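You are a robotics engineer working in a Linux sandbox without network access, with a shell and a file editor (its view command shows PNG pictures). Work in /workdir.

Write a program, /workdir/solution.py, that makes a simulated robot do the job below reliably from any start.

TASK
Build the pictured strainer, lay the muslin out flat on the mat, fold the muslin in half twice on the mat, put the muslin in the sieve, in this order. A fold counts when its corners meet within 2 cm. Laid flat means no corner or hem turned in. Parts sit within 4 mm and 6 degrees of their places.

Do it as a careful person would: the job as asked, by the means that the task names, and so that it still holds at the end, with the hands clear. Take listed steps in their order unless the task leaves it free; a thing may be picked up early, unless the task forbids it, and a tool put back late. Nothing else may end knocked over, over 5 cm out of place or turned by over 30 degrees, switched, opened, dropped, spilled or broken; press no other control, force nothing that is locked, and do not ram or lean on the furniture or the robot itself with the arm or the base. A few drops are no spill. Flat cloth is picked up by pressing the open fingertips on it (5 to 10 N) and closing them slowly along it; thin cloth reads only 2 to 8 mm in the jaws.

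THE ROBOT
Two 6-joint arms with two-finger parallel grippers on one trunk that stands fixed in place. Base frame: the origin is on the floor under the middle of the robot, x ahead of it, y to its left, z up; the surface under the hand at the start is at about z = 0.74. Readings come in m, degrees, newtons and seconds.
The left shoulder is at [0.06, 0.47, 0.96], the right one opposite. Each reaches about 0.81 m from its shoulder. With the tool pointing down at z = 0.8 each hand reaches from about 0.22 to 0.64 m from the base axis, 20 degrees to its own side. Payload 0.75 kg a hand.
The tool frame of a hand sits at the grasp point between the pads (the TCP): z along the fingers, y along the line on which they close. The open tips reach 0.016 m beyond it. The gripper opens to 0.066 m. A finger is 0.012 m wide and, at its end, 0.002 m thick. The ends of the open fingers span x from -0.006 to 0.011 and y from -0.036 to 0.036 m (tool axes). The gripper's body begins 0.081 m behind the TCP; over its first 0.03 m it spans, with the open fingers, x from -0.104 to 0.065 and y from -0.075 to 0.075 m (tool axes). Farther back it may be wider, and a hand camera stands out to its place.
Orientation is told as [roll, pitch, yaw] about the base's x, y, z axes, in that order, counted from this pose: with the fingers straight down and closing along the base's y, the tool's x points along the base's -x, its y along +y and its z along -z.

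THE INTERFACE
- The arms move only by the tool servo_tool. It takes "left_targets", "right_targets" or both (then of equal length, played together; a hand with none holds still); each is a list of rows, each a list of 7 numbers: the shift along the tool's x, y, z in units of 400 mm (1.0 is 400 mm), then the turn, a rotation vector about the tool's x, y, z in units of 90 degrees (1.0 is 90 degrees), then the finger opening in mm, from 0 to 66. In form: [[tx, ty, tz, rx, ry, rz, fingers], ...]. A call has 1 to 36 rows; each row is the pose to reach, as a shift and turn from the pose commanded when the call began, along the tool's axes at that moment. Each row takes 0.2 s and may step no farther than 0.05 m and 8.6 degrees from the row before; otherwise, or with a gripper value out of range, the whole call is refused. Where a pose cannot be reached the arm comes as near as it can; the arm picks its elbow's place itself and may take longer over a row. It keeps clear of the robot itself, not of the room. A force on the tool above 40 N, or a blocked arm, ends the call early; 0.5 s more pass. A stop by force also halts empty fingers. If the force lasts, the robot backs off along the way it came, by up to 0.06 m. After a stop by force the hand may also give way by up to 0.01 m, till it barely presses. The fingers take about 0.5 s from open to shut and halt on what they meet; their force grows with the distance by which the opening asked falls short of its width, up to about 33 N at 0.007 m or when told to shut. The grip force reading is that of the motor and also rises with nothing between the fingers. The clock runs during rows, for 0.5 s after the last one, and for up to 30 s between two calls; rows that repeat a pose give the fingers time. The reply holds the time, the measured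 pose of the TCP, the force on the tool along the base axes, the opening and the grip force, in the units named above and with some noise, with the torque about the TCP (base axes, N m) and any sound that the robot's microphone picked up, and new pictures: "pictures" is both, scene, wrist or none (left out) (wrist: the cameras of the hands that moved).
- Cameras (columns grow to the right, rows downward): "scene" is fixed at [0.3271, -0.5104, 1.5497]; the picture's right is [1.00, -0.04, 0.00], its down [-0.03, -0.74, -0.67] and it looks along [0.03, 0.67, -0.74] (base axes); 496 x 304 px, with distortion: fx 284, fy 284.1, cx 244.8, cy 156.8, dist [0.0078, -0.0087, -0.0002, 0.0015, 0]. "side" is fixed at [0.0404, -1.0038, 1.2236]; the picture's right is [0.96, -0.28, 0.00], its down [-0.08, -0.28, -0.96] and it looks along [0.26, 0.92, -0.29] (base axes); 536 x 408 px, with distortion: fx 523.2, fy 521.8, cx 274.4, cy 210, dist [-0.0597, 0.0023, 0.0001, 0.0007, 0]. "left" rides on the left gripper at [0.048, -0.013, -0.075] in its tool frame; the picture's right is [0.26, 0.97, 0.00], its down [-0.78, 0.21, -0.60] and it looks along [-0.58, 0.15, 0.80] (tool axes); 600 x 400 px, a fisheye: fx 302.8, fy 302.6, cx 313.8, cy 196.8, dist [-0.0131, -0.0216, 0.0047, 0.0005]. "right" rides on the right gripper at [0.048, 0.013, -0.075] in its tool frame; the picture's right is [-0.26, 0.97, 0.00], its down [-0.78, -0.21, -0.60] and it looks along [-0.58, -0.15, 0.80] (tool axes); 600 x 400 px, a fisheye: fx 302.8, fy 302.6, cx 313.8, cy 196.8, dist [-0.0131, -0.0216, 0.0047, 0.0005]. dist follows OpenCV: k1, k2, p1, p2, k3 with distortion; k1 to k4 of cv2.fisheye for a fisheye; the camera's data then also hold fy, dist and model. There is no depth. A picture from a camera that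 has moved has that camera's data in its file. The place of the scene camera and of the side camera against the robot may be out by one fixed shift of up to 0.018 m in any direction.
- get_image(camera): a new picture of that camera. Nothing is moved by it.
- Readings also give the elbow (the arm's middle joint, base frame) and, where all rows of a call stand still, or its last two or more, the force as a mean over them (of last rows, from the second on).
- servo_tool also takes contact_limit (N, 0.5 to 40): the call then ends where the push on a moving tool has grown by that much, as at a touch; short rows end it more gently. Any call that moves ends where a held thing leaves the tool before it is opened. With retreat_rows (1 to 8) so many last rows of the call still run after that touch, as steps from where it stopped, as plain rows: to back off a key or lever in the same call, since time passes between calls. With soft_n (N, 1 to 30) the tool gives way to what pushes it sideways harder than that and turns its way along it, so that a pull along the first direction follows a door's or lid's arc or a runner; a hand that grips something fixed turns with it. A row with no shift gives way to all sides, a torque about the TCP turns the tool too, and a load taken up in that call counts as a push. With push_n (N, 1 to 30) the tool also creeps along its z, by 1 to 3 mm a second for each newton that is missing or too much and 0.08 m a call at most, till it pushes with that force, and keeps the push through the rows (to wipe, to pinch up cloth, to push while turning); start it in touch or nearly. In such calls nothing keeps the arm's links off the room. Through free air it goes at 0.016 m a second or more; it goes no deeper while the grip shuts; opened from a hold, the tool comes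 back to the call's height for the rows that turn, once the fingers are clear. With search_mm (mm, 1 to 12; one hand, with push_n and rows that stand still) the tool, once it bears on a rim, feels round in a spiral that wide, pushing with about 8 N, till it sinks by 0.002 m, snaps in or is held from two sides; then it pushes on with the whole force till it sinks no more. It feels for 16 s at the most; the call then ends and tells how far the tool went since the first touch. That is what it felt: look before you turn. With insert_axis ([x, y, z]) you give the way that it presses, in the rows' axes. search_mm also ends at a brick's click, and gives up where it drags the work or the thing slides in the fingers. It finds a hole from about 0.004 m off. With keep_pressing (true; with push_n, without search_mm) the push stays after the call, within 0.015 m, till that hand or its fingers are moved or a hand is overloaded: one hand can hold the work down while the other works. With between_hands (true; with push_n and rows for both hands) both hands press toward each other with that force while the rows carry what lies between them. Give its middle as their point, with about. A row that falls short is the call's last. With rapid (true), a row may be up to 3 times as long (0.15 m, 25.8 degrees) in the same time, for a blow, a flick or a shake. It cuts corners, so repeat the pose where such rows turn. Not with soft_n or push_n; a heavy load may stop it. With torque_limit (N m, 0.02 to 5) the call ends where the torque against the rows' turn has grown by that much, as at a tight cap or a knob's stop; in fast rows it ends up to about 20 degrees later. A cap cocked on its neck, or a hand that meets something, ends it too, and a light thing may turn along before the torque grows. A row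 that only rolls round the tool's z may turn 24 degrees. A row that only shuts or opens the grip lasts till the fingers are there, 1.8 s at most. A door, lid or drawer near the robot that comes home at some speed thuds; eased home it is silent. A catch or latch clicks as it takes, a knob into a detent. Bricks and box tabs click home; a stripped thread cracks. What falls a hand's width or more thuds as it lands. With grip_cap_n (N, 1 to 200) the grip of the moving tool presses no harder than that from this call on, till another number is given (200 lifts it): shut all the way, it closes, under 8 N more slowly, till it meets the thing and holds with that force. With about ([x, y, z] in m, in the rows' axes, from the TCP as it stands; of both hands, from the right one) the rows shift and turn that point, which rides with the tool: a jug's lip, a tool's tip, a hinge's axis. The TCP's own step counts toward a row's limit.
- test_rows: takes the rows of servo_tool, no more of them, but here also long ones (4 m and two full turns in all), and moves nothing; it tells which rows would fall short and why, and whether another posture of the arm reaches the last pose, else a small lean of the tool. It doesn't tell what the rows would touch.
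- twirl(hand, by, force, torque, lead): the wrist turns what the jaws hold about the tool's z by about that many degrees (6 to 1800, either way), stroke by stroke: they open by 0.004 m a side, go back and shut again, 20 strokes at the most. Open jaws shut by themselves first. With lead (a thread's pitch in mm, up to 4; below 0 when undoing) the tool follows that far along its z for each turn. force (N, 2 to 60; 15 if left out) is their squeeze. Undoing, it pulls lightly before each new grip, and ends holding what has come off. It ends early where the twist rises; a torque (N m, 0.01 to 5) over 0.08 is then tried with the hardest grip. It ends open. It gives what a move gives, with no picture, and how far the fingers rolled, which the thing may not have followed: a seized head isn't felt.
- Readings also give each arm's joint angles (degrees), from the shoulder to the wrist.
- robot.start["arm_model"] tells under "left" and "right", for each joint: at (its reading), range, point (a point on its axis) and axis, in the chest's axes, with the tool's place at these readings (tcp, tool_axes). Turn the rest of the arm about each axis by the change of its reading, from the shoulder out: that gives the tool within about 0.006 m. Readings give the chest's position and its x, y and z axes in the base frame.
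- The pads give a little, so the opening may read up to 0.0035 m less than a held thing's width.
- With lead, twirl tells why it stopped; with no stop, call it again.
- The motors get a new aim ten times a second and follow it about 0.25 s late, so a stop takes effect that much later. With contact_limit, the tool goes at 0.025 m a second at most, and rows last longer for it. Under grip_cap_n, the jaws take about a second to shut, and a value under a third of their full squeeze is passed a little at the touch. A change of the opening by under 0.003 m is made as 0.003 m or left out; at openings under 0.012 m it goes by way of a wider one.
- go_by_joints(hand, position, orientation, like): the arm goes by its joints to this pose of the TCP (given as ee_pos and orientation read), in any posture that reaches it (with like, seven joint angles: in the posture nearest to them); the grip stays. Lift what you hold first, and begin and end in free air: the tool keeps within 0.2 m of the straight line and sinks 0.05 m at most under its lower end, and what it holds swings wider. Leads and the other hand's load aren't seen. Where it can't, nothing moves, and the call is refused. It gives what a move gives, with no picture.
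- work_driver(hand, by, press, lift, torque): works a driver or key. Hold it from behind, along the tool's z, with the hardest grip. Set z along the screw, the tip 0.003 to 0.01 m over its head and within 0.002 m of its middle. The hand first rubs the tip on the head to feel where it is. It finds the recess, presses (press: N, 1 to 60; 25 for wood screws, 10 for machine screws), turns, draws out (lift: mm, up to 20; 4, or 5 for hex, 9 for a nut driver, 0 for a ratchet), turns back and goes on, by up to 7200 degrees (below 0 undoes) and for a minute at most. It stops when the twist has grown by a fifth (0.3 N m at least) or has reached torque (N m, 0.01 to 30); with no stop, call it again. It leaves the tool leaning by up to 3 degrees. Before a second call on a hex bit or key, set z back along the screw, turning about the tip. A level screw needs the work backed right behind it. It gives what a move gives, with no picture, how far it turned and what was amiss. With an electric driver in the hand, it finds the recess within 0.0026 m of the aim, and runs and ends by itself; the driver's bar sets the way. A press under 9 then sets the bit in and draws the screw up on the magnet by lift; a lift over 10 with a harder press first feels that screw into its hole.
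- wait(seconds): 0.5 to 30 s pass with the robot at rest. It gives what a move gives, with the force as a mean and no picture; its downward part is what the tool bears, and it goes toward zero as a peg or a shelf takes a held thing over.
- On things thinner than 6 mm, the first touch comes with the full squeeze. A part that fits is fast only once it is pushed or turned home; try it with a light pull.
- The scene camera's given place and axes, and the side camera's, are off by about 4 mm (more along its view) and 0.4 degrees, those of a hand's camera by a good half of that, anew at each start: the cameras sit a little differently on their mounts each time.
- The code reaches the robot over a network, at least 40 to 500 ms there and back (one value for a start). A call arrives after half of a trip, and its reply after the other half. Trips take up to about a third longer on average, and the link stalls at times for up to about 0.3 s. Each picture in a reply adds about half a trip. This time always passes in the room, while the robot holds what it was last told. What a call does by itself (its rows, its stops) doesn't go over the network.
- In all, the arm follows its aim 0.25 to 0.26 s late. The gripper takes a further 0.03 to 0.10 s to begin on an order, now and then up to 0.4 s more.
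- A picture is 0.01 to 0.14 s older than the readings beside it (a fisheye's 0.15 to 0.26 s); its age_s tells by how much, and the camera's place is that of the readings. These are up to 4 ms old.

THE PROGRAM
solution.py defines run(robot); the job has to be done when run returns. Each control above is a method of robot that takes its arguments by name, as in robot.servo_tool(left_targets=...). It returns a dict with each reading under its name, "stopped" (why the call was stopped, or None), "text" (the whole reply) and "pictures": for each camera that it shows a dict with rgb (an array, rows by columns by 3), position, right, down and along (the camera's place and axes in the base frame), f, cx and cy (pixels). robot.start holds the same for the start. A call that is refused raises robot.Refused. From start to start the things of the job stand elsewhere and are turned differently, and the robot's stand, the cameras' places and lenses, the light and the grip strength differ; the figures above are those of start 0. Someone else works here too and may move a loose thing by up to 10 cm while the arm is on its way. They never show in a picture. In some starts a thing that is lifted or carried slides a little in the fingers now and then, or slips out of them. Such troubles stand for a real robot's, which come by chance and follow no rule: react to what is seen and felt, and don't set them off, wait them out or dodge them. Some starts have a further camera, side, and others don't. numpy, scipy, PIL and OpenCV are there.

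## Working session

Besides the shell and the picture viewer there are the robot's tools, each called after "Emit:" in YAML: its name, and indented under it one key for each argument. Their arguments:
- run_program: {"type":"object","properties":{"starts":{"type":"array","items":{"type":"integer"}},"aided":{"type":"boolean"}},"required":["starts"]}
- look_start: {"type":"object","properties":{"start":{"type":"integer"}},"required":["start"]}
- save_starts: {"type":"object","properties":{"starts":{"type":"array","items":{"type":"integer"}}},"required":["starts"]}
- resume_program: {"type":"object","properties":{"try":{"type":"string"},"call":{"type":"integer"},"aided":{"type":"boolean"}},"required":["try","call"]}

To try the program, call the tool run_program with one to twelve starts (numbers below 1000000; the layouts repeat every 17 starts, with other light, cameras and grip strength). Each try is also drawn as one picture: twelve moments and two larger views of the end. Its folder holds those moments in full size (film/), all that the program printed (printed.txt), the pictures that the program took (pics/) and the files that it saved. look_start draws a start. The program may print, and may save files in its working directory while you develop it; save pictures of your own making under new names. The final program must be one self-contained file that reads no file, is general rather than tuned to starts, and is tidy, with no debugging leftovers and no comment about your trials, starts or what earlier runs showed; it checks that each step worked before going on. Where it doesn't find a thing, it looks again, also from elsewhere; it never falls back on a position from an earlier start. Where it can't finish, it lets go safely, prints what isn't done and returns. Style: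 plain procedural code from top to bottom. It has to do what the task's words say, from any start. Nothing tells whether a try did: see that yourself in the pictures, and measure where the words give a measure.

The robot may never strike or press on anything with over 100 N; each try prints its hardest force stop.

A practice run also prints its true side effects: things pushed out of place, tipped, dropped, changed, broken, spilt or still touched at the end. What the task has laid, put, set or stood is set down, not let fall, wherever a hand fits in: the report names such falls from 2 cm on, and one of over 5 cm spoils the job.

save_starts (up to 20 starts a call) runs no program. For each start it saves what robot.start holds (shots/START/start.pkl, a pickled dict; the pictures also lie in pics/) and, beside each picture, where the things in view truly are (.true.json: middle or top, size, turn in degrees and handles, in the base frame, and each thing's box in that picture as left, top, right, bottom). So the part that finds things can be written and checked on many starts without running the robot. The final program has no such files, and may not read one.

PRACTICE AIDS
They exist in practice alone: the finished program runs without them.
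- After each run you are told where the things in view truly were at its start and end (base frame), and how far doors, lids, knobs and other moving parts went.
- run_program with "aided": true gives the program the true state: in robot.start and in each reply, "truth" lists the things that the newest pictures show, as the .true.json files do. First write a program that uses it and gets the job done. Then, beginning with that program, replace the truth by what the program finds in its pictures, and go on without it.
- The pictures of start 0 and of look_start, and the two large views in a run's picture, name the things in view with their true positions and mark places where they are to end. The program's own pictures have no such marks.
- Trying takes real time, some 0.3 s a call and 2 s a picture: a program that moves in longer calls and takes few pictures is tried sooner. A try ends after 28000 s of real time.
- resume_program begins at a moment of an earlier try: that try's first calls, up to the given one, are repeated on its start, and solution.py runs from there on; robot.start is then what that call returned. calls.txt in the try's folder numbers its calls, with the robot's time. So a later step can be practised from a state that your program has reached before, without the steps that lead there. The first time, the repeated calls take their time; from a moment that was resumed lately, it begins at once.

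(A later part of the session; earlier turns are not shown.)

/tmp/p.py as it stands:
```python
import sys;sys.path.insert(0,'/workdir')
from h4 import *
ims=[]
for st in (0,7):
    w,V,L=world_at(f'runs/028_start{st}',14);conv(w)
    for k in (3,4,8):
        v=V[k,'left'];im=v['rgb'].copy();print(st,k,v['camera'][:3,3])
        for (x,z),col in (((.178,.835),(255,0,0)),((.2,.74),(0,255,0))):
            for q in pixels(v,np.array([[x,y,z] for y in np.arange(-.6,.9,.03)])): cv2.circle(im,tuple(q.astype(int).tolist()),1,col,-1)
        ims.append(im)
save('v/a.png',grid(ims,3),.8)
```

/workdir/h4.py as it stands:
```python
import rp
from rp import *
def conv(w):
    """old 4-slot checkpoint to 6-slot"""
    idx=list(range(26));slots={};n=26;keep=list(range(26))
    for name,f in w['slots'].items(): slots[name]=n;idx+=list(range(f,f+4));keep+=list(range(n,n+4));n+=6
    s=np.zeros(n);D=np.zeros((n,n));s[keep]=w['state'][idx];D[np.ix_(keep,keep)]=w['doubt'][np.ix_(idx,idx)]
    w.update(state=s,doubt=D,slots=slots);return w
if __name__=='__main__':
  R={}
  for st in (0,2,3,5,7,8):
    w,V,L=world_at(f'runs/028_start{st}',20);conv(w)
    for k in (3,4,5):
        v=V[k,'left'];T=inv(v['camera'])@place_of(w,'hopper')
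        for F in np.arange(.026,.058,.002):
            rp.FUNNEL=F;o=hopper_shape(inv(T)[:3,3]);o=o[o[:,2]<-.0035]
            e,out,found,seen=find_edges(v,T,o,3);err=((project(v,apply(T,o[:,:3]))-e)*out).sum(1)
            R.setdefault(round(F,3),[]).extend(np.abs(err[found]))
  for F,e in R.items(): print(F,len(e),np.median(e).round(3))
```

View /workdir/v/a.png

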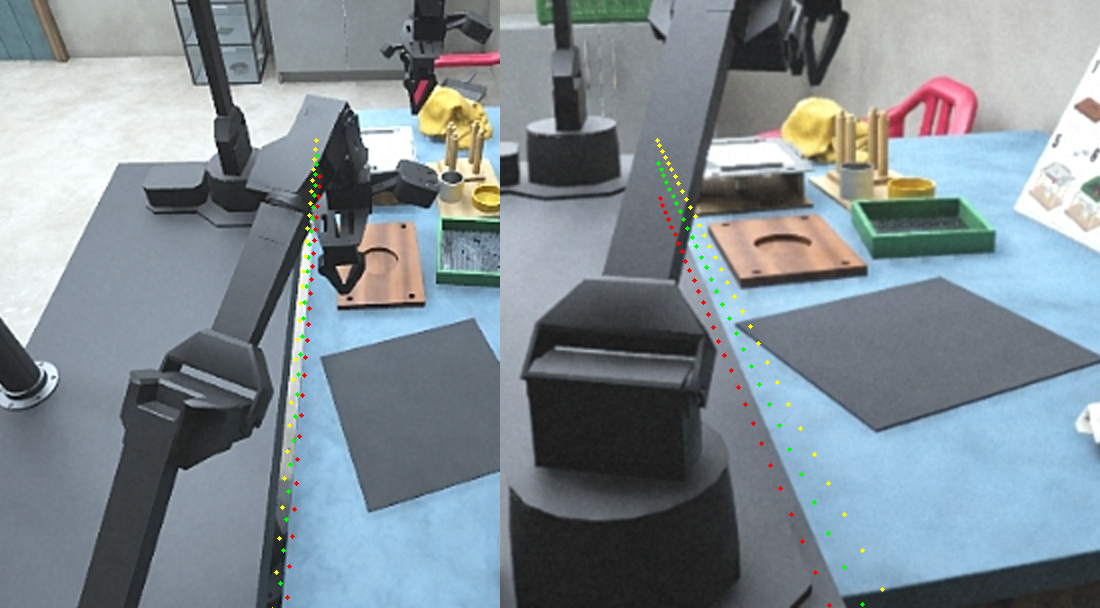

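```bash
cd /workdir && sed -i "s/,14);conv/,14,25);conv/" /tmp/p.py && python3 /tmp/p.py
```

```text
0 3 [0.3508 0.3956 1.1014]
0 4 [0.3617 0.6392 1.1022]
0 8 [0.3887 0.1304 1.0962]
7 3 [0.348  0.3939 1.1038]
7 4 [0.3666 0.6349 1.1022]
7 8 [0.3867 0.128  1.0993]
```

View /workdir/v/a.png

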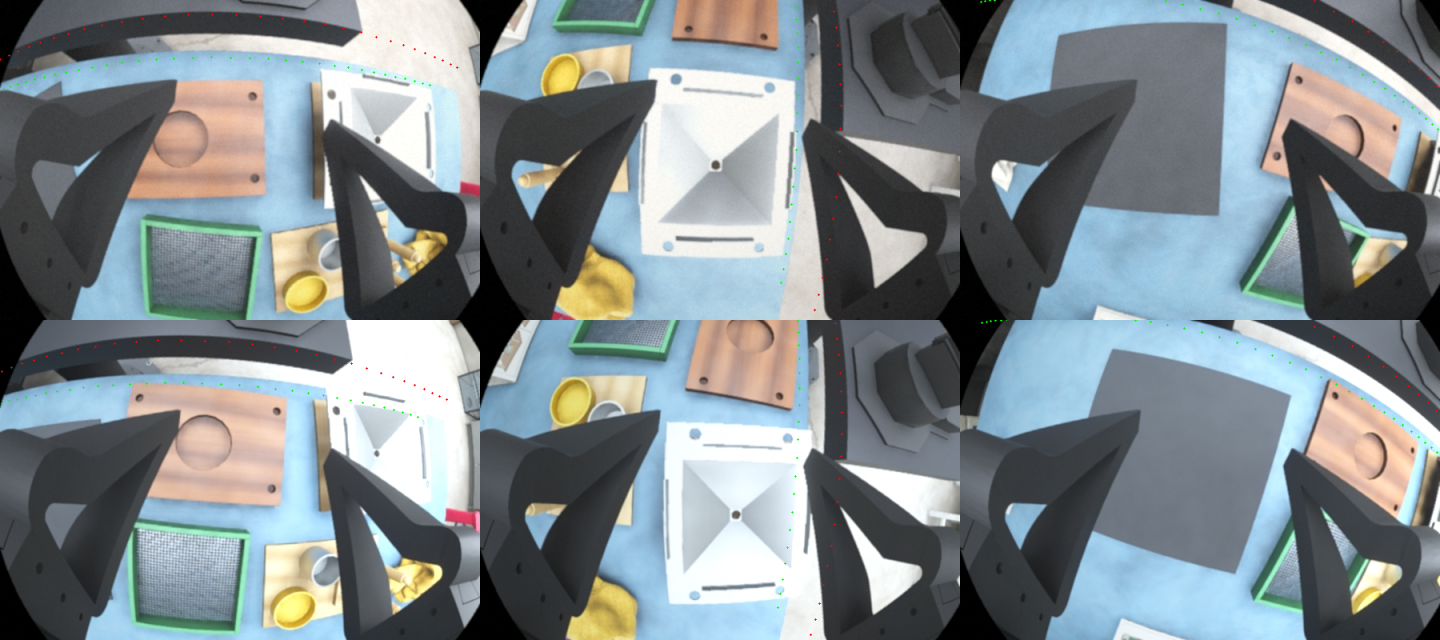

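```bash
cd /workdir; wc -l src/*.py; cat mk; cat src/20_arm.py
```

```text
   99 src/10_geom.py
  262 src/20_arm.py
  175 src/30_vision.py
  103 src/35_filter.py
  165 src/40_space.py
   51 src/45_map.py
  130 src/50_things.py
  135 src/52_find.py
  266 src/55_build.py
  150 src/60_cloth.py
  144 src/63_pinch.py
  197 src/65_handle.py
  135 src/70_fold.py
 2012 total
#!/bin/bash
cat src/[1-8]*.py devc.py "$@" dev.py > solution.py && python3 -c "import ast;ast.parse(open('solution.py').read())"

# ---------------------------------------------------------------- arms

JOINTS = [0, 1, 3, 4, 5, 6]
OPEN = 66.0
STIFFNESS = np.degrees([4.2, 4.2, 3.8, 2.2, 2.2, 2.2])


def chain(arm, q):
    """The tool's pose at the joint angles q, and its Jacobian."""
    T, points, axes = np.eye(4), [], []
    for axis, point, turn in zip(arm["axes"], arm["points"], q - arm["at"]):
        points.append(apply(T, point))
        axes.append(T[:3, :3] @ axis)
        R = rot(axis * turn)
        T = T @ pose(R, point - R @ point)
    T = T @ arm["tool"]
    return T, np.c_[np.cross(axes, T[:3, 3] - np.array(points)), axes].T


def solve_joints(arm, T, q):
    """Joint angles near q that put the tool at T, or None."""
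    for _ in range(40):
        now, J = chain(arm, q)
        miss = np.r_[T[:3, 3] - now[:3, 3], rotvec(T[:3, :3] @ now[:3, :3].T)]
        if np.abs(miss).max() < 2e-6:
            return q
        step = np.linalg.solve(J.T @ J + 1e-7 * np.eye(6), J.T @ miss)
        q = q + step * min(1.0, 0.3 / np.abs(step).max())
        q[2] = max(q[2], np.radians(13.0))
    return None


def fresh_joints(arm, T):
    """Joint angles for T with the elbow up and the wrist bent down, or None."""
    side = SIDES[arm["hand"]]
    way = bearing(apply(T, [0, 0, -0.2]) - arm["points"][1])
    roll = wrap(np.arctan2(-T[0, 1], T[1, 1]) - way)
    return solve_joints(arm, T, np.array([-side * way, 0.3, 1.3, 0.0, 1.3, side * roll]))


def reachable(arm, T):
    q = fresh_joints(arm, T)
    return (q is not None and q[2] > np.radians(30.0) and q[4] > np.radians(15.0)
            and bool(np.all((q > arm["range"][:, 0] + 0.1) & (q < arm["range"][:, 1] - 0.1))))


def within_reach(arm, T):
    """T, drawn toward the shoulder if the arm is too short for it."""
    span = apply(T, [0, 0, -0.2]) - arm["points"][1]
    return shifted(T, -unit(span) * max(np.linalg.norm(span) - 0.598, 0.0))


def new_arm(start, hand):
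    model, chest = start["arm_model"][hand], np.array(start["chest position"])
    axes = rot(rotvec(np.array(model["tool_axes"]).T @ DOWN)) @ DOWN
    return {"hand": hand, "at": np.radians(model["at"])[JOINTS], "range": np.radians(model["range"])[JOINTS],
            "axes": unit(np.array(model["axis"])[JOINTS]), "points": np.array(model["point"])[JOINTS] + chest,
            "tool": pose(axes, np.array(model["tcp"]) + chest),
            "trim": np.zeros((2, 6)), "load": 0.0, "grip": OPEN, "lost_aim": True}


def take_readings(w, reply):
    w["reply"] = reply
    for hand in HANDS:
        arm = w[hand]
        roll, pitch, yaw = np.radians(reply[hand + "_orientation"])
        arm["read"] = pose(tool_axes(yaw, pitch, roll), reply[hand + "_ee_pos"])
        coarse = np.radians(reply[hand + "_joint angles"])[JOINTS]
        fine = solve_joints(arm, arm["read"], coarse)
        arm["q"] = fine if fine is not None and np.abs(fine - coarse).max() < 0.02 else coarse
        arm["opening"] = reply[hand + "_opening"]
        arm["force"] = np.array(reply.get(hand + "_mean force", reply[hand + "_wrist_force"]))


def arm_errors(w, hand, state=None):
    """What the filter holds of an arm: its joints' errors, its camera mount's error, and its height error."""
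    own = (w["state"] if state is None else state)[13 * HANDS.index(hand):]
    return own[:6], own[6:12], own[12]


def tool(w, hand, q=None, state=None):
    """Where the tool truly is at these joint readings."""
    joints, _, height = arm_errors(w, hand, state)
    return raised(chain(w[hand], (w[hand]["q"] if q is None else q) + joints)[0], height)


def readings_for(w, hand, T, near):
    """The joint readings at which the tool truly is at T."""
    joints, _, height = arm_errors(w, hand)
    q = solve_joints(w[hand], within_reach(w[hand], raised(T, -height)), near + joints)
    if q is None:
        raise GiveUp("the %s arm cannot reach %s" % (hand, np.round(T[:3, 3], 2)))
    return q - joints


def reset_aim(w, hand):
    """Stay in place by an absolute command, after which the arm's aim is known again."""
    arm = w[hand]
    q = arm["q"] - softness(arm, arm["q"])[0]
    aim = chain(arm, q)[0]
    R = aim[:3, :3] @ DOWN
    angles = np.degrees([np.arctan2(R[2, 1], R[2, 2]), -np.arcsin(R[2, 0]), np.arctan2(R[1, 0], R[0, 0])])
    try:
        take_readings(w, w["robot"].go_by_joints(hand=hand, position=aim[:3, 3].tolist(), orientation=angles.tolist(),
                                                 like=np.insert(np.degrees(q), 2, 0.0).tolist()))
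    except w["robot"].Refused:
        return
    arm["aim"], arm["lost_aim"] = aim, False


def regain_aims(w, hands):
    for hand in hands:
        if w[hand]["lost_aim"]:
            reset_aim(w, hand)


def play(w, aims, grips, **options):
    """Send each hand's list of aims and openings; tell whether they all ran."""
    count = len(next(iter(aims.values())))
    for first in range(0, count, 36):
        rows = {}
        for hand in aims:
            steps = [to6(inv(w[hand]["aim"]) @ T) for T in aims[hand][first:first + 36]]
            rows[hand + "_targets"] = [[*map(float, v[:3] / 0.4), *map(float, v[3:] / (np.pi / 2)), float(g)]
                                       for v, g in zip(steps, grips[hand][first:])]
        shown = options.get("pictures", "none") if first + 36 >= count else "none"
        reply = w["robot"].servo_tool(**rows, **{**options, "pictures": shown})
        take_readings(w, reply)
        for hand in aims:
            arm = w[hand]
            arm["aim"], arm["grip"] = aims[hand][:first + 36][-1], grips[hand][:first + 36][-1]
            if reply["stopped"] or "push_n" in options or hand + " hand out of reach" in reply["text"]:
                arm["aim"], arm["lost_aim"] = arm["read"], True
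            if reply["stopped"]:
                arm["grip"] = grips[hand][0]
        if reply["stopped"]:
            return False
    return True


def split_turn(arm, T):
    """A tool's lean as a rotation vector, and its yaw counted from the way that the arm reaches out."""
    lean = lean_of(-T[:3, 2])
    R, way = rot(-lean) @ T[:3, :3], bearing(apply(T, [0, 0, -0.2]) - arm["points"][1])
    return np.r_[lean[:2], way + wrap(np.arctan2(-R[0, 1], R[1, 1]) - way)]


def turn_between(arm, A, B):
    return np.linalg.norm(split_turn(arm, B) - split_turn(arm, A))


def swung(arm, A, B, share):
    """A pose on the way from A to B, turning the way round that the wrist allows."""
    turn = split_turn(arm, A) * (1 - share) + split_turn(arm, B) * share
    return pose(rot([turn[0], turn[1], 0.0]) @ tool_axes(turn[2]), A[:3, 3] + (B[:3, 3] - A[:3, 3]) * share)


def lay_path(w, starts, goals, step):
    """Cut the straight lines through each hand's goals into rows, the same number for all hands."""
    paths = {hand: [starts[hand]] for hand in goals}
    for leg in range(len(next(iter(goals.values())))):
        ends = {hand: (paths[hand][-1], goals[hand][leg]) for hand in goals}
        count = max(max(np.linalg.norm(B[:3, 3] - A[:3, 3]) / step, turn_between(w[hand], A, B) / min(0.125, step * 6))
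                    for hand, (A, B) in ends.items())
        count = max(int(np.ceil(count)), 1)
        for hand, (A, B) in ends.items():
            paths[hand] += [swung(w[hand], A, B, k / count) for k in range(1, count + 1)]
    for path in paths.values():
        path.insert(-1, between(path[-2], path[-1], 0.7))
    return paths


def softness(arm, q):
    """How far each joint sags under gravity, and how far it trails its aim because of friction."""
    shoulder, elbow, wrist = -chain(arm, q)[1][2, [1, 2, 4]]
    torque = 19.1 * shoulder - 7.6 * elbow - 7.2 * wrist + arm["load"] * shoulder
    sag = np.array([0.0, 0.1 + 0.19 * torque, 0.25, 0.0, 0.05, 0.0])
    drag = np.array([0.12, 0.48 + 0.096 * abs(torque), 0.46, 0.08, 0.26, 0.11])
    return np.radians(sag), np.radians(drag)


def lead_friction(w, hand, path, force):
    """Aims that make the joints follow the path in spite of their friction, and the ways they turn last."""
    arm = w[hand]
    q, slack, way, angles, ways = arm["q"], arm["q"], np.zeros(6), [], []
    for T in path:
        q = readings_for(w, hand, T, q)
        moving = np.abs(q - slack) > 0.001
        way = np.where(moving, np.sign(q - slack), way)
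        slack = np.where(moving, q - way * 0.001, slack)
        angles.append(q)
        ways.append(way)
    ways[0] = ways[1]
    aims = []
    for q, turning in zip(angles + [angles[-1]] * 2, ways + [way, 0 * way]):
        sag, drag = softness(arm, q)
        trim = arm["trim"].mean(0) + turning * (arm["trim"][1] - arm["trim"][0]) / 2
        push = force @ chain(arm, q)[1][:3] / STIFFNESS
        aims.append(chain(arm, q - sag + turning * drag + trim + push)[0])
    return aims, angles[-1], way


def pressing_aim(arm, q, force):
    """The aim that makes the tool, when it rests on something at the joint readings q, bear down with this force."""
    sag, drag = softness(arm, q)
    torques = -force * chain(arm, q)[1][2]
    return chain(arm, q - sag + torques / STIFFNESS + 0.5 * drag * (np.arange(6) == 1))[0]


def within_row_limits(w, aims):
    """Put in extra rows wherever a step is too long for one."""
    out = {hand: [w[hand]["aim"]] for hand in aims}
    for row in range(len(next(iter(aims.values())))):
        sizes = [to6(inv(out[hand][-1]) @ aims[hand][row]) for hand in aims]
        count = 1 + int(max(max(np.linalg.norm(v[:3]) / 0.048, np.linalg.norm(v[3:]) / 0.145) for v in sizes))
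        for hand in aims:
            last = out[hand][-1]
            out[hand] += [between(last, aims[hand][row], k / count) for k in range(1, count + 1)]
    return {hand: rows[1:] for hand, rows in out.items()}


def move_hands(w, goals, step=0.035, grip=None, learn=False, forces=None, **options):
    """Move the tools along straight lines through their goals; tell whether the move ran to its end.

    `grip` is one opening, or each hand's openings in the last rows; `forces` is what each hand exerts on the way."""
    paths = lay_path(w, {hand: tool(w, hand) for hand in goals}, goals, step)
    plans = {hand: lead_friction(w, hand, paths[hand], forces[hand] if forces else np.zeros(3)) for hand in goals}
    aims = within_row_limits(w, {hand: plans[hand][0] for hand in goals})
    lasts = grip if isinstance(grip, dict) else {hand: [w[hand]["grip"] if grip is None else grip] for hand in goals}
    grips = {hand: ([lasts[hand][0]] * len(aims[hand]) + lasts[hand])[-len(aims[hand]):] for hand in goals}
    done = play(w, aims, grips, **options)
    for hand, (_, wanted, way) in plans.items():
        arm = w[hand]
        if done and learn and not arm["lost_aim"]:
            limit = 0.6 * softness(arm, wanted)[1] + 0.001
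            arm["trim"] = np.clip(arm["trim"] + 0.5 * (wanted - arm["q"]) * np.array([way < 0, way > 0]), -limit, limit)
    return done


def move(w, hand, *goals, **options):
    return move_hands(w, {hand: list(goals)}, **options)


def miss_of(w, hand, goal, point=(0, 0, 0)):
    """How far a point that rides with the tool is from its goal."""
    return apply(tool(w, hand), point) - apply(goal, point)


def settle(w, hand, goal, tolerance=0.001, point=(0, 0, 0), tries=4, **options):
    """Creep to the goal in free air until the readings agree with it."""
    for _ in range(tries):
        miss = miss_of(w, hand, goal, point)
        if np.linalg.norm(miss * [1, 1, 0.5]) < tolerance:
            return True
        move(w, hand, goal, step=0.008, learn=True, **options)
    return False


def set_grips(w, hands, opening, **options):
    """Change the opening while the arms stand still."""
    return play(w, {hand: [w[hand]["aim"]] * 2 for hand in hands}, dict.fromkeys(hands, [opening] * 2), **options)
```

```bash
cd /workdir; cat src/60_cloth.py src/63_pinch.py
```

```text
# ---------------------------------------------------------------- seeing the muslin

SIDE = 0.24


def cloth_cells(w, view):
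    """Which cells show muslin in this view, and which can be judged at all."""
    colour, seen = overhead(without_surroundings(w, view), MAT_TOP + 0.001)
    mat = place_of(w, "mat")
    on_mat, off_mat = covered(mat, MAT_HALF - 0.005, MAT_HALF - 0.005), ~covered(mat, MAT_HALF + 0.005, MAT_HALF + 0.005)
    red, blueness = colour[..., 0], colour[..., 2] - colour[..., 0]
    if (seen & off_mat).sum() < 200:
        blue, table_red = 60.0, 180.0
    else:
        blue = np.percentile(blueness[seen & off_mat], 65)
        table_red = np.median(red[seen & off_mat & (blueness > 0.6 * blue)])
    dark = table_red / 1.36
    if (seen & on_mat).sum() > 2000:
        dark = min(np.percentile(red[seen & on_mat], 15) * 1.05, dark * 1.15)
    white = np.percentile(red[seen], 99.5) if seen.any() else 255.0
    pale = blueness < 0.42 * blue
    bright = red > dark + max(0.4 * (white - dark), 0.2 * dark)
    cloth = np.where(on_mat, bright, pale & np.where(off_mat, red > 0.6 * dark, bright))
    arm = cv2.dilate((red < 0.6 * dark).astype(np.uint8), disc(2)) > 0
    beside = MAP_XY[..., 1] < w["cloth_limit"]
    return cloth, seen & ~arm & beside & (on_mat | (table_red < 232) & (MAP_XY[..., 0] > TABLE_EDGE))


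def find_cloth(w, views):
    """The muslin's outline as all these views agree on it, or None."""
    votes = [cloth_cells(w, view) for view in views]
    judged = np.any([seen for _, seen in votes], 0)
    mask = tidy(np.all([cloth | ~seen for cloth, seen in votes], 0) & judged)
    for area, points in patches(mask):
        cells = tuple(np.round((points - MAP_START) / CELL).astype(int).T)
        cut = cv2.dilate(np.pad(~judged, 1, constant_values=True).astype(np.uint8), disc(3))[1:-1, 1:-1][cells] > 0
        if 0.08 < area / SIDE ** 2 < 1.25 and cut.mean() < 0.45 and np.ptp(points, axis=0).max() < 1.6 * SIDE:
            return {"outline": evenly(points), "share": area / SIDE ** 2, "cut": points[cut],
                    "middle": np.r_[middle_of(points), MAT_TOP]}
    return None


def middle_of(points):
    moments = cv2.moments(points.astype(np.float32))
    return np.array([moments["m10"], moments["m01"]]) / moments["m00"]


def evenly(points, step=0.002):
    """A closed outline, smoothed and cut into equal steps."""
    points = sum(np.roll(points, k, 0) for k in (-1, 0, 1)) / 3
    closed = np.vstack([points, points[:1]])
    length = np.r_[0, np.cumsum(np.linalg.norm(np.diff(closed, axis=0), axis=1))]
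    return np.stack([np.interp(np.arange(0, length[-1], step), length, closed[:, k]) for k in (0, 1)], 1)


def fit_line(points):
    """A point on the best line, its direction along the points' order, and their scatter about it."""
    middle = points.mean(0)
    _, sizes, axes = np.linalg.svd(points - middle, full_matrices=False)
    return middle, axes[0] * np.sign(axes[0] @ (points[-1] - points[0])), sizes[1] / np.sqrt(len(points))


def cross2(a, b):
    return a[..., 0] * b[..., 1] - a[..., 1] * b[..., 0]


def jutting_points(cloth):
    """The places where the outline juts out, each with the way into the cloth and how much it is like a true corner."""
    outline, found = cloth["outline"], []
    before, after = unit(outline - np.roll(outline, 9, 0)), unit(np.roll(outline, -9, 0) - outline)
    turn = np.arctan2(cross2(before, after), (before * after).sum(1))
    for k in np.flatnonzero((turn > 0.45) & (turn >= np.max([np.roll(turn, k) for k in range(-9, 10)], 0))):
        if len(cloth["cut"]) and np.linalg.norm(cloth["cut"] - outline[k], axis=1).min() < 0.008:
            continue
        _, first, rough_first = fit_line(np.roll(outline, -k, 0)[-20:-2])
        _, second, rough_second = fit_line(np.roll(outline, -k, 0)[3:21])
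        angle = np.arctan2(cross2(first, second), first @ second)
        likeness = np.exp(-((angle - np.pi / 2) / 0.4) ** 2 - (max(rough_first, rough_second) / 0.003) ** 2
                          - (max(angle - turn[k], 0) / 0.5) ** 2)
        found.append({"point": np.r_[outline[k], MAT_TOP], "inward": bearing(after[k] - before[k] + second - first),
                      "turn": turn[k], "likeness": likeness, "index": k})
    return found


def four_sides(cloth):
    """The corners of the four-sided figure that fits the outline best, counter-clockwise, and the outline's worst miss."""
    outline = cloth["outline"]
    corners = cv2.boxPoints(cv2.minAreaRect(outline.astype(np.float32))).astype(float)
    corners = corners if cross2(corners[1] - corners[0], corners[2] - corners[1]) > 0 else corners[::-1]
    for _ in range(2):
        sides = np.roll(corners, -1, 0) - corners
        depth = cross2(unit(sides), outline[:, None] - corners)
        along = ((outline[:, None] - corners) * sides).sum(2) / (sides ** 2).sum(1)
        lines = []
        for k in range(4):
            own = (np.abs(depth).argmin(1) == k) & (np.abs(along[:, k] - 0.5) < 0.4)
            if own.sum() < 8:
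                return corners, 1.0
            lines.append(fit_line(outline[own][np.argsort(along[own, k])])[:2])
        corners = np.array([a + u * cross2(b - a, v) / cross2(u, v) for (a, u), (b, v) in zip(lines[-1:] + lines, lines)])
    depth = cross2(unit(np.roll(corners, -1, 0) - corners), outline[:, None] - corners)
    missing = np.linalg.norm(outline[:, None] - corners, axis=2).min(0)
    return corners, max(np.abs(depth.min(1)).max(), 0.7 * missing.max())


def corner_gaps(cloth):
    """The corners of the whole square that fits the outline best, and how far the outline falls short of each."""
    corners = four_sides(cloth)[0]
    spokes = ((corners - corners.mean(0)) @ [1, 1j] * (-1j) ** np.arange(4)).sum()
    ideal = (SIDE + 0.002) / np.sqrt(2) * spokes / abs(spokes) * 1j ** np.arange(4)
    ideal = corners.mean(0) + np.c_[ideal.real, ideal.imag]
    return ideal, np.array([max(-depth_in(cloth, corner), 0.0) for corner in ideal])


def side_lengths(corners):
    return np.linalg.norm(np.roll(corners, -1, 0) - corners, axis=1)


def depth_in(cloth, point):
    """How far a point lies inside the muslin's outline."""
    return cv2.pointPolygonTest(1000 * cloth["outline"].astype(np.float32), (1000 * point[0], 1000 * point[1]), True) / 1000


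def on_mat_by(w, point):
    """How far a point lies inside the mat's edge."""
    return MAT_HALF - np.abs(apply(inv(place_of(w, "mat")), [point[0], point[1], MAT_TOP])[:2]).max()


def look_at_cloth(w, target):
    """Find the muslin near the target, with both cameras if both hands reach there."""
    views = []
    loosen(w, "mat", 0.004, 0.025)
    for turn, distance in ((1.75, 0.42), (0.2, 0.38), (-1.0, 0.38)):
        poses = {hand: watch_pose(w, hand, target, -SIDES[hand] * turn, distance, 0.42 if turn > 1 else 0.0) for hand in HANDS}
        if turn < 1 or target[1] < -0.15 or poses["left"] is None:
            poses["left"] = park(w, "left")
        if poses["right"] is None:
            poses["right"] = park(w, "right")
        new = watch(w, poses)
        for view in new:
            observe(w, view, "mat", mat_shape)
        views += new
        cloth = find_cloth(w, views)
        if cloth is not None and len(cloth["cut"]) < 8:
            break
        if cloth is not None:
            target = cloth["middle"]
    return cloth


# ---------------------------------------------------------------- pinching the muslin
# A style tells where the outer and the inner finger start and where they meet, counted inward from the muslin's edge.
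# A scoop sweeps the outer finger along the mat against the inner one, and takes all layers by a short tab;
# a ridge has both fingers on the cloth, and gathers its top layer alone.

SCOOP, WIDE_SCOOP, RIDGE = (-0.007, 0.021, 0.021), (-0.009, 0.035, 0.035), (0.006, 0.048, 0.027)
PINCH_PUSH, SCOOP_TILT, HEM_INSET = 7.0, 0.06, 0.008


def level_pose(w, hand, spot, yaw):
    """The most upright pose that fits with both fingertips level on the spot at this yaw, and its cost; or None."""
    for pitch in sorted(np.radians(np.arange(-50, 51, 5)), key=abs):
        T = raised(at_tip(tool_axes(yaw, pitch), spot), 0.006 * abs(np.sin(pitch)))
        if fits(w, hand, T, 0.008) and fits(w, hand, raised(T, 0.04), 0.008):
            return (pitch / 0.6) ** 2 + 0.1 * wrap(yaw - outward(w, hand, spot)) ** 2, T
    return None


def grasps_at(w, hand, edge, way, style):
    """The ways for a hand to pinch in this style from the edge point inward along `way`: its poses open and shut."""
    outer, inner, meet = style
    spot = edge + (outer + inner) / 2 * way
    spot[2] = (MAT_TOP if on_mat_by(w, edge + inner * way) > 0 else TABLE) + 0.001
    level = (on_mat_by(w, edge + outer * way) > 0) == (spot[2] > MAT_TOP)
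    tilt = 0.0 if outer > 0 else SCOOP_TILT if level else SCOOP_TILT / 2
    found = []
    for cost, T in filter(None, (level_pose(w, hand, spot, bearing(way) + flip) for flip in (-np.pi / 2, np.pi / 2))):
        T = at_tip(rot(np.cross(way, UP) * tilt) @ T[:3, :3], tip_of(T))
        found.append({"cost": cost, "way": way, "style": style, "pose": T, "held": shifted(T, (meet - (outer + inner) / 2) * way)})
    return found


def closing_pose(grasp, opening):
    return between(grasp["held"], grasp["pose"], opening / opening_for(grasp))


def on_one_level(w, edge, way, style):
    """Whether the mat's edge leaves the fingers free to close in this style."""
    outer, inner = (on_mat_by(w, edge + far * way) for far in style[:2])
    return max(outer, inner) < -0.006 or inner > 0.006 and outer > (0.001 if style[0] > 0 else -0.016)


def edge_grasps(w, hand, cloth, point, way, style):
    """The ways for a hand to pinch the muslin's edge near a point, closing along `way`."""
    for aside in sorted(np.arange(-0.024, 0.025, 0.002), key=abs):
        track = [point + aside * np.cross(UP, way) + far * way for far in np.arange(-0.01, 0.02, 0.001)]
        edge = next((spot for spot in track if depth_in(cloth, spot) > 0.0005), None)
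        if edge is None or depth_in(cloth, edge + style[1] * way) < HEM_INSET:
            continue
        for extra, own in enumerate([style] + [tuple(np.add(RIDGE, deeper)) for deeper in np.arange(0.0, 0.035, 0.006)]):
            if on_one_level(w, edge, way, own):
                return [dict(grasp, cost=grasp["cost"] + 20 * abs(aside) + 0.6 * extra + (extra > 0))
                        for grasp in grasps_at(w, hand, edge, way, own)]
        break
    return []


def widened(grasp):
    """The grasp to try where this one came up empty."""
    outer, inner, meet = grasp["style"]
    style = WIDE_SCOOP if outer < 0 else (outer - 0.007, inner + 0.007, meet)
    return dict(grasp, style=style, pose=shifted(grasp["pose"], (style[0] + style[1] - outer - inner) / 2 * grasp["way"]),
                held=shifted(grasp["held"], (style[2] - meet) * grasp["way"]))


def opening_for(grasp):
    return 1000 * (grasp["style"][1] - grasp["style"][0])


def holds_cloth(w, hand):
    return w[hand]["opening"] > 0.0008


def close_on_cloth(w, grasps):
    """Press the open fingertips down, close them slowly, and lift a little."""
    touch_down(w, {hand: grasp["pose"] for hand, grasp in grasps.items()})
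    press(w, PINCH_PUSH, {hand: [opening_for(grasp)] for hand, grasp in grasps.items()})
    for h, g in grasps.items(): print('pressed', h, g["style"], miss_of(w, h, g["pose"], TIP) * 1e3, w[h]['force'], np.degrees(split_turn(w[h], g["pose"])).round())  # DEV
    goals, grips = {}, {}
    for hand, grasp in grasps.items():
        grips[hand] = [*np.linspace(opening_for(grasp), 13.0, 6), 0.0, 0.0, 0.0]
        sunk = miss_of(w, hand, grasp["pose"], TIP)[2]
        goals[hand] = [raised(closing_pose(grasp, grip), sunk) for grip in grips[hand][1:7]]
    if not move_hands(w, goals, step=0.012, grip=grips, forces=dict.fromkeys(grasps, -PINCH_PUSH * UP)):
        press(w, PINCH_PUSH, dict.fromkeys(grasps, [0.0] * 2))
    for h, g in grasps.items(): print('shut', h, w[h]['opening'], miss_of(w, h, g["held"], TIP) * 1e3, w[h]['force'])  # DEV
    for _ in range(3):
        if move_hands(w, {hand: [raised(grasp["held"], 0.025)] for hand, grasp in grasps.items()}, step=0.012, grip=0.0):
            break
    print('lifted', [w[h]['opening'] for h in grasps])  # DEV
    regain_aims(w, grasps)


def come_over(w, poses, grips):
    """Bring these hands down to just above their poses, with the other one out of the way."""
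    for hand in HANDS:
        if hand not in poses and np.linalg.norm(miss_of(w, hand, park(w, hand))) > 0.03:
            travel(w, {hand: park(w, hand)})
    travel(w, {hand: raised(T, 0.08) for hand, T in poses.items()}, {hand: [raised(T, 0.014)] for hand, T in poses.items()},
           grip=grips, learn=True)


def pinch(w, grasps):
    """Take the muslin with these grasps, widening those that come up empty; tell whether all hands hold it."""
    come_over(w, {hand: grasp["pose"] for hand, grasp in grasps.items()},
              {hand: [opening_for(grasp)] for hand, grasp in grasps.items()})
    close_on_cloth(w, grasps)
    empty = {hand: widened(grasp) for hand, grasp in grasps.items() if not holds_cloth(w, hand)}
    if empty and clearance(w, {hand: grasp["pose"] for hand, grasp in empty.items()}) > 0:
        grasps.update(empty)
        move_hands(w, {hand: [raised(grasp["pose"], 0.016)] for hand, grasp in empty.items()},
                   grip={hand: [opening_for(grasp)] for hand, grasp in empty.items()})
        close_on_cloth(w, empty)
    if all(holds_cloth(w, hand) for hand in grasps):
        return True
    move_hands(w, {hand: [raised(grasp["held"], 0.003)] for hand, grasp in grasps.items()}, step=0.012)
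    let_go(w, {hand: -grasp["way"] for hand, grasp in grasps.items()})
    return False


def carry(w, routes, step):
    """Take the muslin along the routes; if it slips, go on with what is still held. Tell whether it all arrived."""
    if not move_hands(w, routes, step=step) and any(holds_cloth(w, hand) for hand in routes):
        regain_aims(w, routes)
        move_hands(w, {hand: route[-1:] for hand, route in routes.items()}, step=step)
    return all(holds_cloth(w, hand) for hand in routes)


def let_go(w, aways, stroke=0.03, force=0.0, poses=None):
    """Open the fingers and stroke them off the muslin, each hand its own way, so that the tab it held lies down."""
    poses = poses or {hand: tool(w, hand) for hand in aways}
    set_grips(w, aways, 16.0)
    ends = {}
    for hand, away in aways.items():
        steps = [shifted(poses[hand], share * stroke * away) for share in (1.0, 0.75, 0.5, 0.25, 0.0)]
        ends[hand] = next((T for T in steps if fits(w, hand, T, 0.002)), steps[-1])
    for goals, options in (({hand: [T] for hand, T in ends.items()}, {"step": 0.008, "forces": dict.fromkeys(ends, -force * UP)}),
                           ({hand: [raised(T, 0.07)] for hand, T in ends.items()}, {})):
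        for _ in range(3):
            if move_hands(w, goals, grip=16.0, **options):
                break
        print("stroked", *[(h, miss_of(w, h, goals[h][0], TIP) * 1e3, w[h]["force"]) for h in goals]) if options else 0  # DEV
```

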